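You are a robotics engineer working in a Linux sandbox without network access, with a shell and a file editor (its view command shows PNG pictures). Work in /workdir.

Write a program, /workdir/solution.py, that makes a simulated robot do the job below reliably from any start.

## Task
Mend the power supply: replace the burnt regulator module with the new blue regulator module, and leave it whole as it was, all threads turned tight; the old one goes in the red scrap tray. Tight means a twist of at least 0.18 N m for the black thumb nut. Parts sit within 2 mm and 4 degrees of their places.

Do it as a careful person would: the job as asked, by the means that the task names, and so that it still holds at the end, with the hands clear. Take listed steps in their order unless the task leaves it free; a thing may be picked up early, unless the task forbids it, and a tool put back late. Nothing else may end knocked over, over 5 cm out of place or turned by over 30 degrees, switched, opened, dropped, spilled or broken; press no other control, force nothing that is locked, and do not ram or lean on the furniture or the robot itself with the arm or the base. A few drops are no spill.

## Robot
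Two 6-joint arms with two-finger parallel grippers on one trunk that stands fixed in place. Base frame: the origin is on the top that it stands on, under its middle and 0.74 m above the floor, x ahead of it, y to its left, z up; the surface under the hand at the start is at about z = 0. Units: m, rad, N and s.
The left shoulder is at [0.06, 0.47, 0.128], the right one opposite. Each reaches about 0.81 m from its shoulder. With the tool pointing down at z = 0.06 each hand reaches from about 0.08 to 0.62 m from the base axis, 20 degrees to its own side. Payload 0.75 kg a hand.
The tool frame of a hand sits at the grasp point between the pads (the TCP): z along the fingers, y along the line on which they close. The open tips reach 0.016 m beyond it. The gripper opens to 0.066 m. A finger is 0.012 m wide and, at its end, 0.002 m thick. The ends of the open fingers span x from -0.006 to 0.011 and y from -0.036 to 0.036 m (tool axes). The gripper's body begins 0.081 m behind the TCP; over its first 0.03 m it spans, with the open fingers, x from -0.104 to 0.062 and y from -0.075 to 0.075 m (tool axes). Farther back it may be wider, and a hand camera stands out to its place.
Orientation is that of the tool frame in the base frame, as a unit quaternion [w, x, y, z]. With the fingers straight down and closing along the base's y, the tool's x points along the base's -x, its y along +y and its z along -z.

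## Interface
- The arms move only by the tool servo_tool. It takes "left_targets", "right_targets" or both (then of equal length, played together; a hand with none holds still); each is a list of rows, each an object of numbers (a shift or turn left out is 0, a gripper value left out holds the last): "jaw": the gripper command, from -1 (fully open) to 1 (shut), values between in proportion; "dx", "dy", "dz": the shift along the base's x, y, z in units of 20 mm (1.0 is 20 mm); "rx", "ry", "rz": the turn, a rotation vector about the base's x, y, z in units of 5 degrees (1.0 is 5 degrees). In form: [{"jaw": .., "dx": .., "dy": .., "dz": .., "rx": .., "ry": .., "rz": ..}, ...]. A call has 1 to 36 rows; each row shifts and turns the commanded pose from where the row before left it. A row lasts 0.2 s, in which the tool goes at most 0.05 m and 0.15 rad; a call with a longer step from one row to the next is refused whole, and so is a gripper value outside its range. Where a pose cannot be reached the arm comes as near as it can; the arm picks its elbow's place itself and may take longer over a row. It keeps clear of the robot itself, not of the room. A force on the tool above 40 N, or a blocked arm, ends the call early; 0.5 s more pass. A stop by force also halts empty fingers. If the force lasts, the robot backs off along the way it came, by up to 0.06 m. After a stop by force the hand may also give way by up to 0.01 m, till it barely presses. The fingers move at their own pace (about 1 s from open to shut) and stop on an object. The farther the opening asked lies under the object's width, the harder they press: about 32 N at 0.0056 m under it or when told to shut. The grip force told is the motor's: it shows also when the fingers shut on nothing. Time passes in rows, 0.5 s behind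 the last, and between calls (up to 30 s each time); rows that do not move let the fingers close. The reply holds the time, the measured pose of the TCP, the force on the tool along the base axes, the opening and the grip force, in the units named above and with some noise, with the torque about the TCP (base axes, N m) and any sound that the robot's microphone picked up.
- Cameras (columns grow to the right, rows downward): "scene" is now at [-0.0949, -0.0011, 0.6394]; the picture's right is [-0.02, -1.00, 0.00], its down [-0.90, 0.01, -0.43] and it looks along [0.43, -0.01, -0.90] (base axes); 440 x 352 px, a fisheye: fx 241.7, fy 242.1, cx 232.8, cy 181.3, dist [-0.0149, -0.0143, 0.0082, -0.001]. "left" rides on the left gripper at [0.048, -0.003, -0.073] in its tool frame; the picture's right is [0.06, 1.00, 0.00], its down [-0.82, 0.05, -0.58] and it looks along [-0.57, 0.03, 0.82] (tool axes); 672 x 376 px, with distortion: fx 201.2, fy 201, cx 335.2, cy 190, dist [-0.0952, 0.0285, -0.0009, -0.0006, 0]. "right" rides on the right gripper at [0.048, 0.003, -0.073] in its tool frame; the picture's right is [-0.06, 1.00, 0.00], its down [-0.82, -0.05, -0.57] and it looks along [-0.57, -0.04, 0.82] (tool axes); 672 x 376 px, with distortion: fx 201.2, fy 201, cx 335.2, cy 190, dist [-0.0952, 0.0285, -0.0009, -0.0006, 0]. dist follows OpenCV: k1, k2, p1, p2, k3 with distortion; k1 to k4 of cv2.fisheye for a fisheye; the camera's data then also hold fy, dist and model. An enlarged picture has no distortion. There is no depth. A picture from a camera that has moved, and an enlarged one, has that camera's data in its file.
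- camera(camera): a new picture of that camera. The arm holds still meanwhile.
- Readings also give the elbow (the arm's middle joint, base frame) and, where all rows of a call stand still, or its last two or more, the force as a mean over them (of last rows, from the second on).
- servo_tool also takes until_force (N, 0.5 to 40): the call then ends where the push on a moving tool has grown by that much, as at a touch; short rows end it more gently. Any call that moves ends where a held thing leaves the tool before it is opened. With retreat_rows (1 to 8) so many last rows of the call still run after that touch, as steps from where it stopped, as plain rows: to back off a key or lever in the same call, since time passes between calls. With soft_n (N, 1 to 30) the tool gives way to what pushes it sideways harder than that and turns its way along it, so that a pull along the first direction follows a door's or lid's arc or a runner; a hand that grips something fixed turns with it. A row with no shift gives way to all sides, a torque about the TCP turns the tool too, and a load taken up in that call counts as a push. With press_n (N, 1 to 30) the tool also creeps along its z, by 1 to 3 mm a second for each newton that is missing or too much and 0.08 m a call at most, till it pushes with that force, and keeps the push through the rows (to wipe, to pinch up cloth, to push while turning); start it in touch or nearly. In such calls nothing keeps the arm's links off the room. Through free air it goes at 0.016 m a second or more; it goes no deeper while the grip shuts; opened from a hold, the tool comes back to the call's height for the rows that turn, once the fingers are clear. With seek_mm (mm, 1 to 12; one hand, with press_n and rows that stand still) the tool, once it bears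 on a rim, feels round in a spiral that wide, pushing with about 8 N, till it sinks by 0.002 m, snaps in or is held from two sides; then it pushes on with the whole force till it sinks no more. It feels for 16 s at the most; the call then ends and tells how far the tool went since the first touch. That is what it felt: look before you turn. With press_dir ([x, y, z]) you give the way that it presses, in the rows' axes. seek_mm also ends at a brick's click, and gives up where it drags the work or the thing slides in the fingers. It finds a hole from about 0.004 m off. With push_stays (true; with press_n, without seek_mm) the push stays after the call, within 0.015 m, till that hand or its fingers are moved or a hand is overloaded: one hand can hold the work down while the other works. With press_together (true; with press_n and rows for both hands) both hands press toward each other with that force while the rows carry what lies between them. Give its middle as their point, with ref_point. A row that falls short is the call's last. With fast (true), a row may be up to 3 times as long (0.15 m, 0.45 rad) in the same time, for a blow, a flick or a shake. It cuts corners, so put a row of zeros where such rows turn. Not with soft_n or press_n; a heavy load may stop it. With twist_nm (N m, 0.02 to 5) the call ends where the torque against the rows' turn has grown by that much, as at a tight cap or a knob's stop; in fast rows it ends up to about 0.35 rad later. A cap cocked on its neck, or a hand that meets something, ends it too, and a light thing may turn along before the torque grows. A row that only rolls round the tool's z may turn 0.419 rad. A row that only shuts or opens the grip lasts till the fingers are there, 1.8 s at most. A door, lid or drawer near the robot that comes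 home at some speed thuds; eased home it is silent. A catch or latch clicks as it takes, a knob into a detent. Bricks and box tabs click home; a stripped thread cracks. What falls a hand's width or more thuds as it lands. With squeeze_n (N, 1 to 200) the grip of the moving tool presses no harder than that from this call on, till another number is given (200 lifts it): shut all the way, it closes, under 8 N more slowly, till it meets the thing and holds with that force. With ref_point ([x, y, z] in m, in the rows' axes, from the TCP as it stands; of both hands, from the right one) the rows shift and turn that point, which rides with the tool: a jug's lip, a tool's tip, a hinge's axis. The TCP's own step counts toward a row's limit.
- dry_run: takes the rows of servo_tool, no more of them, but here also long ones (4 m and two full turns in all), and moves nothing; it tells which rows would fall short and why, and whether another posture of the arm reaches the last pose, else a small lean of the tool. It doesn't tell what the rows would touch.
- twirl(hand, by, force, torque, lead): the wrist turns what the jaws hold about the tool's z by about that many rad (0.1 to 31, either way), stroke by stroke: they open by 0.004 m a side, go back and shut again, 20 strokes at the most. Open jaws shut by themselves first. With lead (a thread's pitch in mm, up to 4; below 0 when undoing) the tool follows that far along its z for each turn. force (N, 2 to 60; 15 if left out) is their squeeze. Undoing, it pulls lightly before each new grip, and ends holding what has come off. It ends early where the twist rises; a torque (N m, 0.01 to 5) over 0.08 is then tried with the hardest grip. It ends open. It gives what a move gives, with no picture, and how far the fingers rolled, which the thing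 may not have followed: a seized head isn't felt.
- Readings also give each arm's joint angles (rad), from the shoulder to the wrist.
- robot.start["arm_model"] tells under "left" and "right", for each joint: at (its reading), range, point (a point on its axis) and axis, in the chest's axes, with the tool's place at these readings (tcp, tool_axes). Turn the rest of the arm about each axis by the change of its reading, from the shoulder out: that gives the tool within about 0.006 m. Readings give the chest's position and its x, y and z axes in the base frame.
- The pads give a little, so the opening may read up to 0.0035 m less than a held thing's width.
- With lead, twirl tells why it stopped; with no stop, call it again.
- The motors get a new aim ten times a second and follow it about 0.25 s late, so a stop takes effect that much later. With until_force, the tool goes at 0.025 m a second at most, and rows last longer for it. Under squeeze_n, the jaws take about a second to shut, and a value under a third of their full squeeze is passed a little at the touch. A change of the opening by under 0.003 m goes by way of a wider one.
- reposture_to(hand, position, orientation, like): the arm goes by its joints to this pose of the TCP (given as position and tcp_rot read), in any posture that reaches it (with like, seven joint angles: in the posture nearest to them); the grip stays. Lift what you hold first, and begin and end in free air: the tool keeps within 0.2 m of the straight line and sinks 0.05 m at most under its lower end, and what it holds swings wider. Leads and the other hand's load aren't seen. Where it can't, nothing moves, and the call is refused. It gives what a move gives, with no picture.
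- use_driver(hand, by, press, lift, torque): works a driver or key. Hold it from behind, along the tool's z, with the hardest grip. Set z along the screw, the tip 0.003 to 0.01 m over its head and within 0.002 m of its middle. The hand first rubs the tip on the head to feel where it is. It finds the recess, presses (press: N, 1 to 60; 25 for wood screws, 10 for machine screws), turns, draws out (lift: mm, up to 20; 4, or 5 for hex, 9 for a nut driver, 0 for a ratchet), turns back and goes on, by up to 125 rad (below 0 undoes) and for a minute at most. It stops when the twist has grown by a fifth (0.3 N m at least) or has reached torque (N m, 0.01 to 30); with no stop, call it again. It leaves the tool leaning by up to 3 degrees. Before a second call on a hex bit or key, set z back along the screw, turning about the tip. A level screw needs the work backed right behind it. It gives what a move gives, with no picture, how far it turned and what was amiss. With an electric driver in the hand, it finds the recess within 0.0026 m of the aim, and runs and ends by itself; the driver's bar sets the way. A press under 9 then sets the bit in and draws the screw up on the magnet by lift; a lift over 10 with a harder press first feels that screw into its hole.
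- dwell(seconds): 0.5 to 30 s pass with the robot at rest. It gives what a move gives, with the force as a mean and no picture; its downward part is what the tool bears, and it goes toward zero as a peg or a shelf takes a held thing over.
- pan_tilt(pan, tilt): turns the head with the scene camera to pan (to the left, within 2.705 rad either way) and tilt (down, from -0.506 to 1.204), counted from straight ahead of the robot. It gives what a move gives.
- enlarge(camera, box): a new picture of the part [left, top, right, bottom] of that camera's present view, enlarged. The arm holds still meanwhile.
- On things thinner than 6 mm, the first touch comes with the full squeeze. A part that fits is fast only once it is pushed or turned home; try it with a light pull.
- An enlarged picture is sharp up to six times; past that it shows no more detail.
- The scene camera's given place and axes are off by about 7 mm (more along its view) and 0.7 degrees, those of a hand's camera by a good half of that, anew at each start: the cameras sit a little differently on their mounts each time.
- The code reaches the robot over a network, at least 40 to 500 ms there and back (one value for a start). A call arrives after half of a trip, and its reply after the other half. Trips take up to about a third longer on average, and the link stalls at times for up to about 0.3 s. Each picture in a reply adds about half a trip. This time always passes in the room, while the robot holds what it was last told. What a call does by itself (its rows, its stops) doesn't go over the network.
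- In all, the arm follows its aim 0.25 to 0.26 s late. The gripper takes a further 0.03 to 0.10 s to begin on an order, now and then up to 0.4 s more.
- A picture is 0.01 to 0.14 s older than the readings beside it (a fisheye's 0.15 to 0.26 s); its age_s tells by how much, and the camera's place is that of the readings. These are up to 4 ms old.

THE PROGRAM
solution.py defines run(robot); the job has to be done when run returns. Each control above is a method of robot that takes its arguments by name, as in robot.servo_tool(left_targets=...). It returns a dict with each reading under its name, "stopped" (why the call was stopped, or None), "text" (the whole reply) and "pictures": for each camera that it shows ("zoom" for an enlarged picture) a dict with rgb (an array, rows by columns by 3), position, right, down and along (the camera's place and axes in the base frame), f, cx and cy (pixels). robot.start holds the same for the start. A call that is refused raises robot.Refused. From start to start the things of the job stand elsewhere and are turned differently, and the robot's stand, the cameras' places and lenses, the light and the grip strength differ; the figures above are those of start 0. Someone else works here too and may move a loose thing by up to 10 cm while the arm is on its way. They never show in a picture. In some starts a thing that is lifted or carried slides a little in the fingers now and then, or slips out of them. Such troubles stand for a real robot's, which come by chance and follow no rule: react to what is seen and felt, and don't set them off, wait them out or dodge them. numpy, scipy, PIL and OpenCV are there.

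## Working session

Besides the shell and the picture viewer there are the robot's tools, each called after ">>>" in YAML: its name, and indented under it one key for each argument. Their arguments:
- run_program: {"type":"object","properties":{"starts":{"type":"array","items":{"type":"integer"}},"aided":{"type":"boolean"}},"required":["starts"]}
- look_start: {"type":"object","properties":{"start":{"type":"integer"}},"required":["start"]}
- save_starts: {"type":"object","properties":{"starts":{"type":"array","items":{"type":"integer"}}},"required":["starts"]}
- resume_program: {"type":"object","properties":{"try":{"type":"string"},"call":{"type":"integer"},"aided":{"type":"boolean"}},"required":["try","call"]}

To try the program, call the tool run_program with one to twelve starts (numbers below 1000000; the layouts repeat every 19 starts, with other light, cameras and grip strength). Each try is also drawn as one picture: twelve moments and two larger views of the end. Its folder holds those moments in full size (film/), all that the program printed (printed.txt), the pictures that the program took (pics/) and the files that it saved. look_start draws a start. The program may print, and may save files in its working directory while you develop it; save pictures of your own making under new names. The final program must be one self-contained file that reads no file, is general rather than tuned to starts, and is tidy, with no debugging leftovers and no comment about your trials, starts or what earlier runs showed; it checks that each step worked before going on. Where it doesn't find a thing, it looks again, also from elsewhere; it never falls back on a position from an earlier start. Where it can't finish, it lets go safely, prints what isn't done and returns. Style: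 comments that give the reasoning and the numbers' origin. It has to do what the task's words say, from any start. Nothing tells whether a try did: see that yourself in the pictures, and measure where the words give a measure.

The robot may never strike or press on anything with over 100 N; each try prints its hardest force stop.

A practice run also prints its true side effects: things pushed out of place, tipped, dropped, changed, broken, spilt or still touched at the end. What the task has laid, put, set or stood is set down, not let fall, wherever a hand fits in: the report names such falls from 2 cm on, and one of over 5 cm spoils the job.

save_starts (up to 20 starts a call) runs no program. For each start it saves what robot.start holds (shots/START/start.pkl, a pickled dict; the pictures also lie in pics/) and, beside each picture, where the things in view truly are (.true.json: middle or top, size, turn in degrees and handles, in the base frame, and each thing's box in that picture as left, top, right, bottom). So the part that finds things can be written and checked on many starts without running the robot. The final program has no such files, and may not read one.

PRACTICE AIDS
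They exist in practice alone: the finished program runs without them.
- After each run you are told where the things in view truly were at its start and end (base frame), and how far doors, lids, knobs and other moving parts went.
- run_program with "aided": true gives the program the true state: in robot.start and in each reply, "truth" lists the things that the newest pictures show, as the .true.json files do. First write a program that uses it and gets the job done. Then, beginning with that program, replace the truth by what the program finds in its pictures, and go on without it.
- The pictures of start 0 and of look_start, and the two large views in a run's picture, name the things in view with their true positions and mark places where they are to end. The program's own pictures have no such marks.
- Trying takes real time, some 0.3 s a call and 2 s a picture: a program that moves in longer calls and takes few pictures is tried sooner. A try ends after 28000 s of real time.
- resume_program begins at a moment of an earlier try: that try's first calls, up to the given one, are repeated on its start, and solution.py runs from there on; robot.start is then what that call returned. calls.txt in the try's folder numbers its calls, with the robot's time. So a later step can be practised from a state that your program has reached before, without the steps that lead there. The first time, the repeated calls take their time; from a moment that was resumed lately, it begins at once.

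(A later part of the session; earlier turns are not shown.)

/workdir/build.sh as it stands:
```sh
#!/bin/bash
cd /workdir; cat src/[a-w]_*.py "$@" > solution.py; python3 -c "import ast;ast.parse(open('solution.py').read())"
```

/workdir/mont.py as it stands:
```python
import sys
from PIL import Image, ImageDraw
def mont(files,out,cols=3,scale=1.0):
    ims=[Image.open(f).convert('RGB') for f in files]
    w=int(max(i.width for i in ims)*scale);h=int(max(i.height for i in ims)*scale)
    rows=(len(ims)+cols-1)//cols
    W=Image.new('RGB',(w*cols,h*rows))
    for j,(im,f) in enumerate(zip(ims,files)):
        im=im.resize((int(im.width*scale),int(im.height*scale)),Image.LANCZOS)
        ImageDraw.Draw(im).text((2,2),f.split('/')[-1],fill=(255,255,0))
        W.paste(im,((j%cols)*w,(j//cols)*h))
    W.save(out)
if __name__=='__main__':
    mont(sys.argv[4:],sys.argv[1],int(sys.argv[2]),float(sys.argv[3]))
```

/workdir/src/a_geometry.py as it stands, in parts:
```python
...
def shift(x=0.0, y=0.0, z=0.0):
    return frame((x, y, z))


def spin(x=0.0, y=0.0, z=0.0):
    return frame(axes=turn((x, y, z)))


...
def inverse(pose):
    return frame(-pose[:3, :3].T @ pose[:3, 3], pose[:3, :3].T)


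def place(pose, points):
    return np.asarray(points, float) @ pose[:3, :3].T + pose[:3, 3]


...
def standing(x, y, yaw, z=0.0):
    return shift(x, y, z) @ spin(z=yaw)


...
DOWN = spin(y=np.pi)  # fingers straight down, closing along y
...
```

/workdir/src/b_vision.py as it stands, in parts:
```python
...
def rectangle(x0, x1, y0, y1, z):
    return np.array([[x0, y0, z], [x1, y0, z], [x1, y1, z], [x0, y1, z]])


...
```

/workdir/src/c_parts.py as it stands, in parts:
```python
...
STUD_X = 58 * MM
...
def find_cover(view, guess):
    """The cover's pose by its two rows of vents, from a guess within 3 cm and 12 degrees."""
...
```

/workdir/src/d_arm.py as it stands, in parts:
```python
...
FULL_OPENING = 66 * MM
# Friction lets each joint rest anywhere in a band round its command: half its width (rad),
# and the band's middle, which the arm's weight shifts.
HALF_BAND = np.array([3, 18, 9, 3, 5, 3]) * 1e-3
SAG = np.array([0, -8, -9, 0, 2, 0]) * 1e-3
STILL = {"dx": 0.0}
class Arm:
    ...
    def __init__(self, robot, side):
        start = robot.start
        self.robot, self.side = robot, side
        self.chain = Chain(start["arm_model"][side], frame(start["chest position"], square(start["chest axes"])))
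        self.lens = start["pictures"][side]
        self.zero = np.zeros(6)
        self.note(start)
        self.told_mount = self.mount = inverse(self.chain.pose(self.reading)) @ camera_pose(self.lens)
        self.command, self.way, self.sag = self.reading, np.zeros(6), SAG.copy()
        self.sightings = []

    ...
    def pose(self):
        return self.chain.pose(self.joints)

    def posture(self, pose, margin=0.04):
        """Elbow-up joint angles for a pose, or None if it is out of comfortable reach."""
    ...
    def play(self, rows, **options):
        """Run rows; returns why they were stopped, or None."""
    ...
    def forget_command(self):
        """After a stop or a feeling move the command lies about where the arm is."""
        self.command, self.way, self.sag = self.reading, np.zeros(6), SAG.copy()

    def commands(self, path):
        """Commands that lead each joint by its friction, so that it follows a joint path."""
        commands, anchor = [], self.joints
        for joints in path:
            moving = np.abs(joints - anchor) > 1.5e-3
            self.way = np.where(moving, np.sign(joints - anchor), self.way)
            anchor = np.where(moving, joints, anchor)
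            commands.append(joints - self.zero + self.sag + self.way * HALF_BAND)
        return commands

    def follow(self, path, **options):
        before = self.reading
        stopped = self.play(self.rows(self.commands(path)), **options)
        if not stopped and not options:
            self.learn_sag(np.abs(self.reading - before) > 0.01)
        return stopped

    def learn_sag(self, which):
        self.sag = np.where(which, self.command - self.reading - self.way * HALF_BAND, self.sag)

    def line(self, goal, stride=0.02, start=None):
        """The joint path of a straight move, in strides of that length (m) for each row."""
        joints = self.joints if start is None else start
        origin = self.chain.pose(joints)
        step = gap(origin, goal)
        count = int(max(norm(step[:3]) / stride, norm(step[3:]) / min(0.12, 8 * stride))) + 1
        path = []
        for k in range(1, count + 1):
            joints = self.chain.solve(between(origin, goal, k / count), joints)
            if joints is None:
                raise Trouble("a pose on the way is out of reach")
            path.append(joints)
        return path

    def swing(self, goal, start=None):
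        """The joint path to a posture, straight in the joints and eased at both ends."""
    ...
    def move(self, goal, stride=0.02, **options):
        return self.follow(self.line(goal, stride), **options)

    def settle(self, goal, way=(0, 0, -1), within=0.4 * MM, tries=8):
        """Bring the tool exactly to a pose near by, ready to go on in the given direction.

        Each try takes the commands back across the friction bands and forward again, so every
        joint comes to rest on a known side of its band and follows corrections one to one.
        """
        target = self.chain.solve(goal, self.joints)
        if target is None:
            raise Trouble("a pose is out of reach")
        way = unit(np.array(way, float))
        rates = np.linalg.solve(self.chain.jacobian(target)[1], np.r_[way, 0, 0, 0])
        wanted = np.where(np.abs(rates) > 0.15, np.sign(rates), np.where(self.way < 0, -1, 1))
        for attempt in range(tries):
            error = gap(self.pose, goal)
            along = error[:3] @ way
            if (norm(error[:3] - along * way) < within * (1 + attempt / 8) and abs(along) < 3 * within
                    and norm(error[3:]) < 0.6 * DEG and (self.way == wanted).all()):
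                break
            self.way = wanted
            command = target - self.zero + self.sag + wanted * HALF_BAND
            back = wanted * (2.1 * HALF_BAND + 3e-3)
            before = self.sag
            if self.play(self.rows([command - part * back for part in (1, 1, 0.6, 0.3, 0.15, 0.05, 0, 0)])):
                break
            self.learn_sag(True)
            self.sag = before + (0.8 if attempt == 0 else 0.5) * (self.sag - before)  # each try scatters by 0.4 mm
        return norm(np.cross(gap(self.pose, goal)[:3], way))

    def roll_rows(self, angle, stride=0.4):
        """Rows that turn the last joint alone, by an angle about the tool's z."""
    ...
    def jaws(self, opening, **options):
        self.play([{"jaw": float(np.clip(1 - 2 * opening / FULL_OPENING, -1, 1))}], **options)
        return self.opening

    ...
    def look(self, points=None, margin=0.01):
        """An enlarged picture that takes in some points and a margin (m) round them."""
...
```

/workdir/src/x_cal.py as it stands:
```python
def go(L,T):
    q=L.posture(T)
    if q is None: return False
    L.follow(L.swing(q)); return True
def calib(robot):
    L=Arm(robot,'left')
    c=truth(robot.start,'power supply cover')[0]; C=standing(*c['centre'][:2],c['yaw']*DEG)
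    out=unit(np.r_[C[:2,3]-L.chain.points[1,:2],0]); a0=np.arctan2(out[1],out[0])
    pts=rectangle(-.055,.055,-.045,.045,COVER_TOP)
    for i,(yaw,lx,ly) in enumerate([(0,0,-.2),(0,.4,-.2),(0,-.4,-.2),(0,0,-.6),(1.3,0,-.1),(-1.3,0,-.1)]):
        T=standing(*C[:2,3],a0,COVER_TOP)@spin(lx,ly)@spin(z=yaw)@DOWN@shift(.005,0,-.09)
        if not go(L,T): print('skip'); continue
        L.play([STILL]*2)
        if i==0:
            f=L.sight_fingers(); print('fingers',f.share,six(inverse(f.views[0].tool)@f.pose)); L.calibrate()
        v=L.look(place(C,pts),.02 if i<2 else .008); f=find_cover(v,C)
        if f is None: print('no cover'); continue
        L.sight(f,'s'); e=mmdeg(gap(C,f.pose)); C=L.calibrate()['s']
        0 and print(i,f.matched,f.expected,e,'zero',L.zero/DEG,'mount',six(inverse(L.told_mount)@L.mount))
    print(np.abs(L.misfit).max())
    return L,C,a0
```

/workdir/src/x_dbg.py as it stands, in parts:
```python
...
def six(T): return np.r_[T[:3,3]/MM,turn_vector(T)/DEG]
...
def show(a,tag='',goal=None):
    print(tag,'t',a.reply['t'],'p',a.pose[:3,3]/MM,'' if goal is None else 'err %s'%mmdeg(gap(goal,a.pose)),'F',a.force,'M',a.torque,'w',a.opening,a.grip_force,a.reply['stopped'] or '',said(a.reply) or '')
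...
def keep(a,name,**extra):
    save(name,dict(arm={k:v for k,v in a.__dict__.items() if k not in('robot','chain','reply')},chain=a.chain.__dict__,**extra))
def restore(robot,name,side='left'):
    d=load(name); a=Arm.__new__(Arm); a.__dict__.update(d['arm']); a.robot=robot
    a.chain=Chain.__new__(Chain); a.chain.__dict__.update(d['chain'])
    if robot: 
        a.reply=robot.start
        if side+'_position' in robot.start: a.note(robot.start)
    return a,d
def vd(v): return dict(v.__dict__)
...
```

```bash
cd /workdir
python3 - <<'EOF'
s=open('src/d_arm.py').read()
a=s.index("# Friction lets"); b=s.index("STILL =")
s=s[:a]+'''# Friction lets each joint rest anywhere in a band round its command. These are the leads (rad)
# that a command needs to turn each joint down and up, as measured; the arm refines them as it goes.
LEADS = np.array([[-3, -24, -18, -3, -4, -3], [3, 8, 0, 3, 6, 3]]) * 1e-3
BAND = np.array([8, 40, 22, 8, 13, 8]) * 1e-3  # enough to cross each band
'''+s[b:]
s=s.replace("self.command, self.way, self.sag = self.reading, np.zeros(6), SAG.copy()\n        self.sightings","self.leads = LEADS.copy()\n        self.forget_command()\n        self.sightings")
s=s.replace("self.command, self.way, self.sag = self.reading, np.zeros(6), SAG.copy()","self.command, self.way = self.reading, np.zeros(6)")
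s=s.replace("commands.append(joints - self.zero + self.sag + self.way * HALF_BAND)","commands.append(joints - self.zero + self.lead())")
s=s.replace("self.learn_sag(np.abs(self.reading - before) > 0.01)","self.learn(0.7 * ((self.reading - before) * self.way > 0.03))")
a=s.index("    def learn_sag"); b=s.index("    def line")
s=s[:a]+'''    def lead(self):
        return np.where(self.way > 0, self.leads[1], np.where(self.way < 0, self.leads[0], 0))

    def learn(self, gain):
        change = gain * (self.command - self.reading - self.lead())
        self.leads += change * np.array([self.way < 0, self.way > 0])

'''+s[b:]
s=s.replace("command = target - self.zero + self.sag + wanted * HALF_BAND","command = target - self.zero + self.lead()")
s=s.replace('''            back = wanted * (2.1 * HALF_BAND + 3e-3)
            before = self.sag
''','').replace("command - part * back for","command - part * wanted * BAND for")
s=s.replace('''            self.learn_sag(True)
            self.sag = before + (0.8 if attempt == 0 else 0.5) * (self.sag - before)  #''','''            self.learn(0.8 if attempt == 0 else 0.5)  #''')
open('src/d_arm.py','w').write(s)
EOF
cat > src/x_e8.py <<'EOF'
def down_pose(L,x,y,z,roll=0):
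    T=standing(x,y,np.arctan2(y-.47,x-.06),z)@DOWN
    q=L.posture(T); return T@spin(z=roll-(q[5]-L.zero[5])*L.roll_sign*0) if roll==0 else T@spin(z=roll-(q[5]-L.zero[5])*L.roll_sign)
def carry(L,T,h=.16):
    A=L.pose.copy(); A[2,3]=max(h,A[2,3]); B=T.copy(); B[2,3]=max(h,B[2,3])
    p=L.line(A); p+=L.swing(L.posture(B),p[-1]); p+=L.line(T,start=p[-1]); L.follow(p); show(L,'carry',T)
def u(L): print('   u',(L.command-L.reading)*1e3,L.way)
def run(robot):
    L,d=restore(robot,'/workdir/runs/009_start8/s2.pkl'); L.leads=LEADS.copy(); C=d['C'];T=d['T']
    for k,spot in enumerate([(.12,.30),(.12,.34)]):
        if k:
            N=C@shift(-STUD_X); T=down_pose(L,*N[:2,3],.092,2.85); L.jaws(.036); carry(L,shift(z=.02)@T); L.settle(shift(z=.015)@T); L.move(T,.005)
            for i in range(9):
                L.settle(T); L.jaws(0,squeeze_n=25); L.play(L.roll_rows(-5.7)); L.jaws(.034); L.play(L.roll_rows(5.7)); T=shift(z=.0008)@T
            L.settle(T)
        L.jaws(0,squeeze_n=15); L.move(shift(z=.02)@L.pose,.004); show(L,'up',shift(z=.02)@T)
        G=down_pose(L,*spot,.0195); carry(L,shift(z=.015)@G); L.settle(shift(z=.008)@G); u(L)
        if k: L.move(shift(z=-.006)@G,.003,until_force=3); 
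        else: L.move(shift(z=-.002)@G,.003)
        show(L,'set',G); L.play([STILL]*3); show(L,'still',G)
        L.look(place(G,rectangle(-.02,.02,-.02,.02,.012)))
        L.jaws(.036); L.move(shift(z=.03)@G); L.settle(shift(z=.02)@G,tries=1); show(L,'again',shift(z=.02)@G); u(L)
    V=[]
    T=C@shift(z=.096)@DOWN
    if L.posture(T) is None or abs(L.posture(T)[5])>1.6: T=T@spin(z=np.pi)
    L.jaws(.04); carry(L,shift(z=.09)@T); V.append(vd(L.look(place(C,rectangle(-.08,.08,-.055,.055,.073)))))
    L.move(shift(z=.03)@T); L.settle(shift(z=.025)@T); V.append(vd(L.look(place(C,rectangle(-.08,.08,-.055,.055,.073)))))
    L.move(T,.005); show(L,'handle',T); L.jaws(0,squeeze_n=200); show(L,'shut',T); V.append(vd(L.look(place(C,rectangle(-.08,.08,-.055,.055,.073)))))
    for z in(.015,.04,.09):
        L.move(shift(z=z)@T,.004 if z<.05 else .01); show(L,'lift',shift(z=z)@T)
        H=L.pose@inverse(T)@C; v=L.look(place(H,rectangle(-.08,.08,-.055,.055,.073))); f=find_cover(v,H); print(f and six(inverse(H)@f.pose)); V.append(vd(v))
    G=standing(.09,.16,0,0)@shift(z=.088)@DOWN
    carry(L,shift(z=.02)@G,.19); L.settle(shift(z=.01)@G); L.move(shift(z=-.002)@G,.003); show(L,'cover down',G); L.jaws(.04); L.move(shift(z=.08)@G)
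    keep(L,'s4.pkl',C=C,a0=d['a0'],V=V)
    T=standing(*C[:2,3],d['a0'],.14)@DOWN; carry(L,T); L.look(place(C,rectangle(-.08,.08,-.055,.055,.03)))
    robot.enlarge(camera='scene',box=[160,190,260,290])
EOF
./build.sh src/x_dbg.py src/x_cal.py src/x_e8.py
```

```text
(no output)
```

>>> resume_program:
  try: "009_start8"
  call: 88
  aided: true

```text
start 8: the program ran to its end; ended at 419 s after 117 calls; force stops 0; side effects: none; picture: runs/011_start8/film.png
truly, at the start (base frame, m): power supply chassis middle [0.324, 0.06, 0.042], turned -80.0 degrees; power supply cover middle [0.324, 0.06, 0.053], turned -80.0 degrees; blue regulator module middle [0.199, 0.243, 0.01], turned -176.0 degrees; black thumb nut middle [0.314, 0.117, 0.079], turned -80.0 degrees; black thumb nut middle [0.333, 0.003, 0.079], turned -80.0 degrees; red scrap tray top [0.4, 0.259, 0.004], turned 128.0 degrees; holding bar middle [0.34, -0.423, 0.018], turned -90.0 degrees; pink bar rest middle [0.34, -0.423, 0.007], turned -90.0 degrees; red scrap tray middle [0.4, 0.259, 0.014], turned -52.0 degrees; pink module holder middle [0.285, 0.265, 0.011], turned -90.0 degrees; computer leaflet middle [0.614, -0.298, 0.133], turned -90.0 degrees; power supply leaflet middle [0.638, 0.165, 0.133], turned -99.0 degrees; green blade fuse middle [0.452, -0.172, 0.024], turned -90.0 degrees; program card middle [0.394, -0.127, 0.044], turned -90.0 degrees; sound card middle [0.362, -0.127, 0.044], turned -90.0 degrees; processor card middle [0.33, -0.127, 0.044], turned -90.0 degrees
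truly, at the end (base frame, m): power supply chassis middle [0.323, 0.06, 0.042], turned -80.0 degrees; power supply cover middle [0.09, 0.158, 0.044], turned 0.0 degrees; blue regulator module middle [0.199, 0.243, 0.01], turned -176.0 degrees; black thumb nut middle [0.168, 0.277, 0.007], turned -13.0 degrees; black thumb nut middle [0.124, 0.297, 0.007], turned -131.0 degrees; burnt regulator module middle [0.333, 0.034, 0.041], turned -80.0 degrees; red scrap tray top [0.4, 0.259, 0.004], turned 128.0 degrees; holding bar middle [0.34, -0.423, 0.018], turned -90.0 degrees; processor card middle [0.33, -0.127, 0.044], turned -90.0 degrees; serial card middle [0.298, -0.127, 0.044], turned -90.0 degrees; sound card middle [0.362, -0.127, 0.044], turned -90.0 degrees; spacer sleeve middle [0.452, -0.078, 0.046], turned 90.0 degrees; video card middle [0.266, -0.127, 0.044], turned -90.0 degrees; pink bar rest middle [0.34, -0.423, 0.007], turned -90.0 degrees; program card middle [0.394, -0.127, 0.044], turned -90.0 degrees; memory card middle [0.234, -0.127, 0.044], turned -90.0 degrees
 so far: 7', 'stopped in row 3 (left hand): the arm was blocked (upper arm on something outside); the commanded pose is now the measured one']
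   u [0. 0. 0. 0. 0. 0.] [0. 0. 0. 0. 0. 0.]
carry t 373.8 p [151.23 308.85 103.43] err [-172.12  245.28  -82.57    6.85    3.46   -6.91] F [ 0.5 -3.3  0.7] M [0.11 0.   0.  ] w 0.0402 0.0 stopped in row 4 (left hand): the arm was blocked (upper arm on something outside); the commanded pose is now the measured one ['the left upper arm leant on something, up to 47 N', 'hardest press of base, trunk or arm so far: 47 N', 'stops so far: 8', 'stopped in row 4 (left hand): the arm was blocked (upper arm on something outside); the commanded pose is now the measured one']
handle t 384.5 p [322.84  64.16  95.26] err [-0.51  0.59 -0.74 -0.06 -0.02 -0.52] F [ 0.  -1.2  2.5] M [ 0.11  0.04 -0.02] w 0.0402 0.1  ['hardest press of base, trunk or arm so far: 47 N', 'stops so far: 8']
shut t 385.8 p [322.73  64.27  94.85] err [-0.62  0.7  -1.15 -0.07  0.15 -0.6 ] F [-1.  -0.2  5.2] M [ 0.12 -0.05 -0.02] w 0.0132 32.7  ['hardest press of base, trunk or arm so far: 47 N', 'stops so far: 8']
lift t 387.9 p [322.9   64.76 102.4 ] err [-0.45  1.19 -8.6   0.41  0.31  0.18] F [-1.   1.4 -6. ] M [-0.17 -0.07  0.  ] w 0.0132 32.8  ['hardest press of base, trunk or arm so far: 47 N', 'stops so far: 8']
[-0.08 -0.09  0.83 -0.19  0.26  0.28]
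lift t 390.8 p [320.18  65.41 122.78] err [ -3.17   1.84 -13.22   1.27   1.05   0.16] F [ 0.5  0.3 -5.3] M [-0.08 -0.14  0.  ] w 0.0132 33.9  ['hardest press of base, trunk or arm so far: 47 N', 'stops so far: 8']
[-0.23  0.16  0.77  0.01  0.31  0.13]
lift t 393.4 p [320.93  63.17 176.94] err [-2.42 -0.4  -9.06  0.98  0.7  -0.48] F [ 0.7 -0.8 -5.7] M [-0.13 -0.05  0.01] w 0.0132 32.7  ['hardest press of base, trunk or arm so far: 47 N', 'stops so far: 8']
[ 0.15  0.57  1.04 -0.    0.21  0.24]
carry t 399.5 p [ 88.97 158.58 110.72] err [-1.03 -1.42  2.72  0.99 -1.18 -0.62] F [ 0.6 -0.1  0.9] M [0.11 0.   0.02] w 0.0132 33.1  ['hardest press of base, trunk or arm so far: 47 N', 'stops so far: 8']
cover down t 410.6 p [ 88.36 159.7   87.05] err [-1.64 -0.3  -0.95  0.1  -0.14  0.47] F [ 2.1 -0.1 10.2] M [ 0.23  0.21 -0.01] w 0.0132 32.7  ['hardest press of base, trunk or arm so far: 47 N', 'stops so far: 8']
carry t 418.2 p [318.42  60.22 140.04] err [-4.93 -3.35  0.04 -1.4   0.43 -0.19] F [ 0.4 -1.2  3. ] M [0.13 0.02 0.  ] w 0.0405 0.1  ['hardest press of base, trunk or arm so far: 47 N', 'stops so far: 8']
```

```bash
cd /workdir; head -24 runs/011_start8/printed.txt | sed 's/p \[[^]]*\]//; s/M \[[^]]*\]//'; tail -1 runs/011_start8/calls.txt;  python3 mont.py v/m.png 2 1 $(ls runs/011_start8/pics/*zoom.png | sed -n '2,3p;5p;8,10p')
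```

```text
up t 169.7  err [ 0.79 -0.49  7.33  1.01 -0.32 -0.13] F [-1.6  3.2 -3.4]  w 0.0239 13.3  
carry t 175.5  err [ 26.84 -51.65 162.21   0.09   0.7  -20.69] F [-0.5 -0.1 -3.4]  w 0.0238 16.4 stopped in row 26 (left hand): the arm was blocked (upper arm on something outside); the commanded pose is now the measured one ['the left upper arm leant on something, up to 38 N', 'hardest press of base, trunk or arm so far: 38 N', 'stops so far: 1', 'stopped in row 26 (left hand): the arm was blocked (upper arm on something outside); the commanded pose is now the measured one']
   u [-8.3  34.9   2.93  7.93 -8.7   3.25] [ 1.  1.  1.  1. -1.  1.]
set t 184.6  err [ 0.2  -0.67  0.8  -0.38 -0.1  -0.  ] F [ 1.5  3.1 14.9]  w 0.0234 15.6  ['hardest press of base, trunk or arm so far: 39 N', 'stops so far: 1']
still t 185.9  err [ 0.2  -0.78  0.59 -0.45 -0.19 -0.  ] F [ 0.9  2.6 14.5]  w 0.0233 15.1  ['hardest press of base, trunk or arm so far: 39 N', 'stops so far: 1']
again t 191.0  err [ 1.7  -1.48 -4.71  0.    0.27  0.93] F [-0.2 -1.   2.8]  w 0.0363 0.1  ['hardest press of base, trunk or arm so far: 39 N', 'stops so far: 2']
   u [ 1.16  9.73  2.3   2.24  8.52 -0.77] [ 1.  1.  1.  1. -1.  1.]
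carry t 193.2  err [-192.97  181.21  -65.99    0.2    -0.09  143.87] F [-0.9 -1.5  1.3]  w 0.0363 0.0 stopped in row 3 (left hand): the arm was blocked (upper arm on something outside); the commanded pose is now the measured one ['the left upper arm leant on something, up to 46 N', 'hardest press of base, trunk or arm so far: 45 N', 'stops so far: 3', 'stopped in row 3 (left hand): the arm was blocked (upper arm on something outside); the commanded pose is now the measured one']
up t 358.0  err [ -0.31  -0.31 -11.13   0.61   0.54  -0.05] F [-1.   2.6 -2.3]  w 0.0243 16.5  ['hardest press of base, trunk or arm so far: 45 N', 'stops so far: 3']
carry t 363.1  err [ 53.12 -74.68 147.72   0.49   0.58 -47.73] F [-1.2  2.2 -1.8]  w 0.0243 15.8 stopped in row 23 (left hand): the arm was blocked (upper arm on something outside); the commanded pose is now the measured one ['the left upper arm leant on something, up to 42 N', 'hardest press of base, trunk or arm so far: 45 N', 'stops so far: 4', 'stopped in row 23 (left hand): the arm was blocked (upper arm on something outside); the commanded pose is now the measured one']
   u [0. 0. 0. 0. 0. 0.] [0. 0. 0. 0. 0. 0.]
set t 365.4  err [ 46.06 -59.85 119.2    2.04   1.65 -35.86] F [-0.9  0.5 -1.5]  w 0.0243 16.2 stopped in row 1 (left hand): the force on the tool changed by as much as was asked; the commanded pose now lies on the row's line, as far along as the tool got ['the left upper arm leant on something, up to 20 N', 'hardest press of base, trunk or arm so far: 47 N', 'stops so far: 5', "stopped in row 1 (left hand): the force on the tool changed by as much as was asked; the commanded pose now lies on the row's line, as far along as the tool got"]
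still t 366.8  err [ 46.16 -59.95 119.4    2.04   1.65 -35.95] F [-1.8  2.3 -1.3]  w 0.0243 15.9  ['hardest press of base, trunk or arm so far: 47 N', 'stops so far: 5']
again t 371.0  err [ 31.57 -25.5   41.     5.53   2.17 -17.67] F [ 0.2  0.8 -3.6]  w 0.0362 0.0 stopped in row 3 (left hand): the arm was blocked (upper arm on something outside); the commanded pose is now the measured one ['the left upper arm leant on something, up to 48 N', 'hardest press of base, trunk or arm so far: 47 N', 'stops so far: 7', 'stopped in row 3 (left hand): the arm was blocked (upper arm on something outside); the commanded pose is now the measured one']
   u [0. 0. 0. 0. 0. 0.] [0. 0. 0. 0. 0. 0.]
carry t 373.8  err [-172.12  245.28  -82.57    6.85    3.46   -6.91] F [ 0.5 -3.3  0.7]  w 0.0402 0.0 stopped in row 4 (left hand): the arm was blocked (upper arm on something outside); the commanded pose is now the measured one ['the left upper arm leant on something, up to 47 N', 'hardest press of base, trunk or arm so far: 47 N', 'stops so far: 8', 'stopped in row 4 (left hand): the arm was blocked (upper arm on something outside); the commanded pose is now the measured one']
handle t 384.5  err [-0.51  0.59 -0.74 -0.06 -0.02 -0.52] F [ 0.  -1.2  2.5]  w 0.0402 0.1  ['hardest press of base, trunk or arm so far: 47 N', 'stops so far: 8']
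shut t 385.8  err [-0.62  0.7  -1.15 -0.07  0.15 -0.6 ] F [-1.  -0.2  5.2]  w 0.0132 32.7  ['hardest press of base, trunk or arm so far: 47 N', 'stops so far: 8']
lift t 387.9  err [-0.45  1.19 -8.6   0.41  0.31  0.18] F [-1.   1.4 -6. ]  w 0.0132 32.8  ['hardest press of base, trunk or arm so far: 47 N', 'stops so far: 8']
[-0.08 -0.09  0.83 -0.19  0.26  0.28]
lift t 390.8  err [ -3.17   1.84 -13.22   1.27   1.05   0.16] F [ 0.5  0.3 -5.3]  w 0.0132 33.9  ['hardest press of base, trunk or arm so far: 47 N', 'stops so far: 8']
[-0.23  0.16  0.77  0.01  0.31  0.13]
lift t 393.4  err [-2.42 -0.4  -9.06  0.98  0.7  -0.48] F [ 0.7 -0.8 -5.7]  w 0.0132 32.7  ['hardest press of base, trunk or arm so far: 47 N', 'stops so far: 8']
[ 0.15  0.57  1.04 -0.    0.21  0.24]
205 418.7 s enlarge
```

View /workdir/v/m.png

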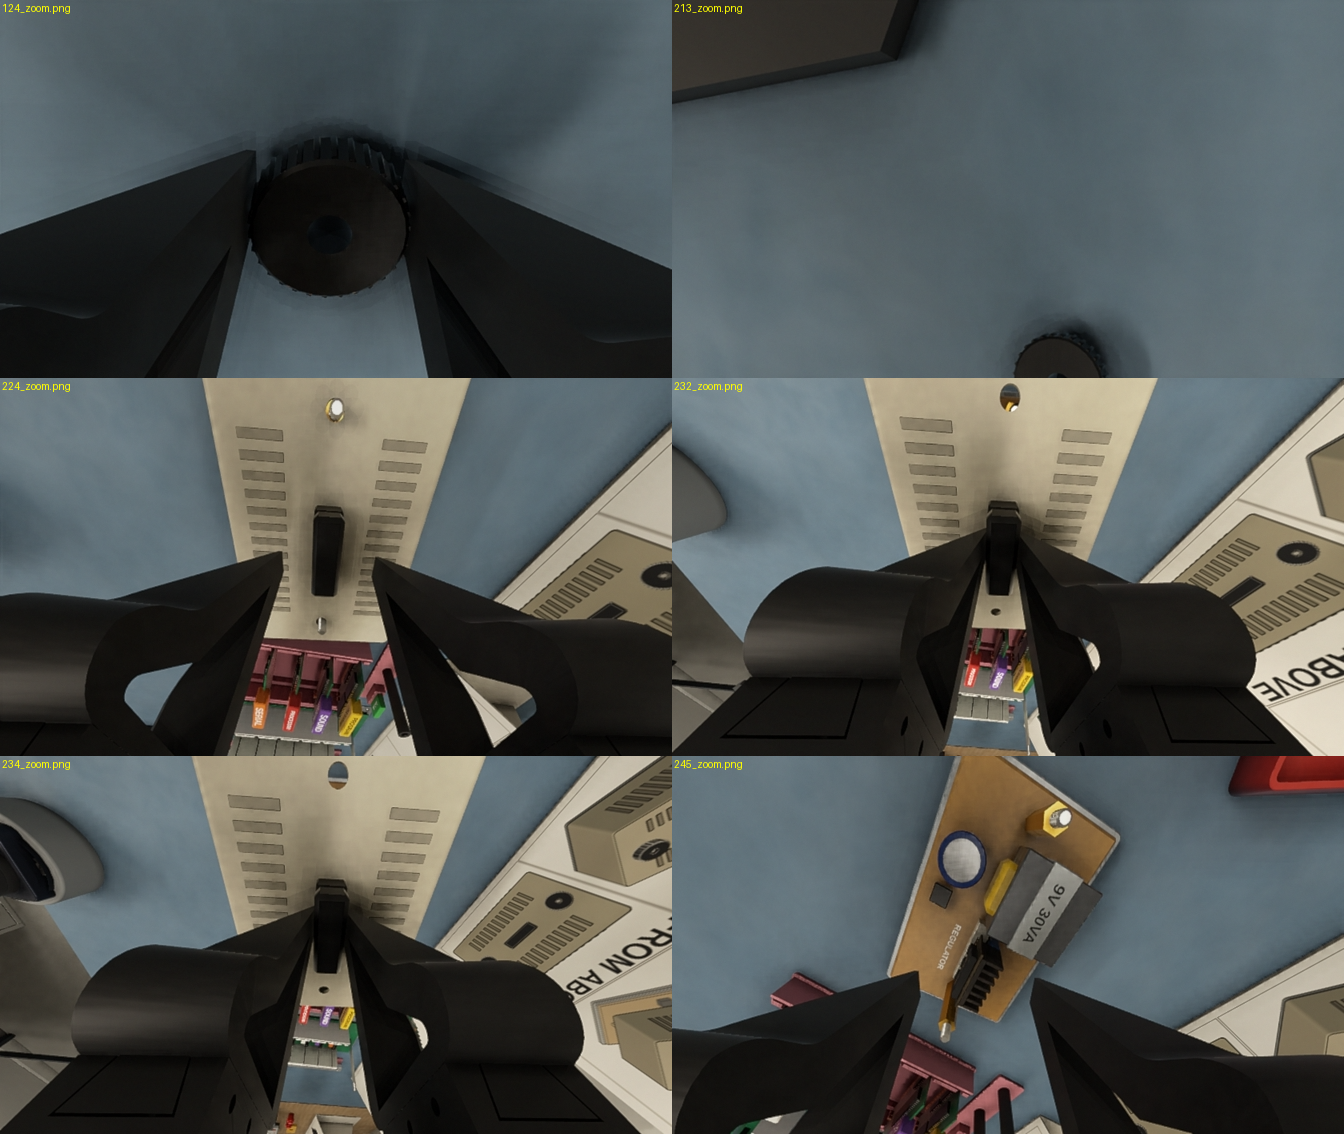

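```bash
cd /workdir && ls -la . src runs && wc -l src/*.py
```

```text
.:
total 112
drwxr-xr-x  9 agent agent  4096 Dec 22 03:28 .
drwxr-xr-x 22 root  root   4096 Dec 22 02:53 ..
-rwxr-xr-x  1 agent agent   126 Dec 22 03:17 build.sh
drwxr-xr-x  2 agent agent  4096 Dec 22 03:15 data
-rw-r--r--  1 agent agent   686 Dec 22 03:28 dev.py
-rw-r--r--  1 agent agent   647 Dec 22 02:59 mont.py
drwxr-xr-x  2 agent agent  4096 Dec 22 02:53 pics
-rw-r--r--  1 agent agent   763 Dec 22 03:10 plot.py
drwxr-xr-x 14 agent agent  4096 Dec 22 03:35 runs
drwxr-xr-x 21 agent agent  4096 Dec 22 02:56 shots
-rw-r--r--  1 agent agent 32386 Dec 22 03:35 solution.py
drwxr-xr-x  2 agent agent  4096 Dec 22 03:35 src
drwxr-xr-x  3 agent agent  4096 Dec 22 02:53 start0
-rw-r--r--  1 agent agent   697 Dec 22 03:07 t1.py
-rw-r--r--  1 agent agent  1909 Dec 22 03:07 t2.py
-rw-r--r--  1 agent agent   436 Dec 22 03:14 t3.py
-rw-r--r--  1 agent agent  1396 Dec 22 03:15 t4.py
-rw-r--r--  1 agent agent  1265 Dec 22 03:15 t5.py
-rw-r--r--  1 agent agent   688 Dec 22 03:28 t6.py
drwxr-xr-x  2 agent agent  4096 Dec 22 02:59 v

runs:
total 56
drwxr-xr-x 14 agent agent 4096 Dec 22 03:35 .
drwxr-xr-x  9 agent agent 4096 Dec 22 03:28 ..
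drwxr-xr-x  4 agent agent 4096 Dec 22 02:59 002_start2
drwxr-xr-x  4 agent agent 4096 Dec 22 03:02 003_start2
drwxr-xr-x  4 agent agent 4096 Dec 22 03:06 004_start10
drwxr-xr-x  4 agent agent 4096 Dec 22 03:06 004_start2
drwxr-xr-x  4 agent agent 4096 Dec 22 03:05 004_start8
drwxr-xr-x  4 agent agent 4096 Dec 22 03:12 005_start8
drwxr-xr-x  4 agent agent 4096 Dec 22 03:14 006_start8
drwxr-xr-x  4 agent agent 4096 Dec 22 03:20 007_start8
drwxr-xr-x  4 agent agent 4096 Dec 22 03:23 008_start8
drwxr-xr-x  4 agent agent 4096 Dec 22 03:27 009_start8
drwxr-xr-x  4 agent agent 4096 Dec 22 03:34 010_start8
drwxr-xr-x  4 agent agent 4096 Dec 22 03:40 011_start8

src:
total 104
drwxr-xr-x 2 agent agent  4096 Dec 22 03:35 .
drwxr-xr-x 9 agent agent  4096 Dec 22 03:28 ..
-rw-r--r-- 1 agent agent  3599 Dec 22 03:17 a_geometry.py
-rw-r--r-- 1 agent agent  9126 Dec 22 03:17 b_vision.py
-rw-r--r-- 1 agent agent  1776 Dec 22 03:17 c_parts.py
-rw-r--r-- 1 agent agent 12402 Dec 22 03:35 d_arm.py
-rw-r--r-- 1 agent agent   942 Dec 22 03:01 e1.py
-rw-r--r-- 1 agent agent  1246 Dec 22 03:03 e2.py
-rw-r--r-- 1 agent agent   473 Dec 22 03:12 e3.py
-rw-r--r-- 1 agent agent  4336 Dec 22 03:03 x_base.py
-rw-r--r-- 1 agent agent  1115 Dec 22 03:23 x_cal.py
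-rw-r--r-- 1 agent agent  1681 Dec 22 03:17 x_dbg.py
-rw-r--r-- 1 agent agent  1905 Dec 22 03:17 x_e4.py
-rw-r--r-- 1 agent agent   902 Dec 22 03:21 x_e5.py
-rw-r--r-- 1 agent agent  1345 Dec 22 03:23 x_e6.py
-rw-r--r-- 1 agent agent  1122 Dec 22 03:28 x_e7.py
-rw-r--r-- 1 agent agent  2687 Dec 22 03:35 x_e8.py
-rw-r--r-- 1 agent agent  4569 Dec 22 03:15 x_fit.py
-rw-r--r-- 1 agent agent   798 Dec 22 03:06 x_view.py
  126 src/a_geometry.py
  183 src/b_vision.py
   35 src/c_parts.py
  251 src/d_arm.py
   19 src/e1.py
   23 src/e2.py
   11 src/e3.py
   81 src/x_base.py
   21 src/x_cal.py
   29 src/x_dbg.py
   39 src/x_e4.py
   18 src/x_e5.py
   29 src/x_e6.py
   23 src/x_e7.py
   36 src/x_e8.py
   75 src/x_fit.py
   14 src/x_view.py
 1013 total
```

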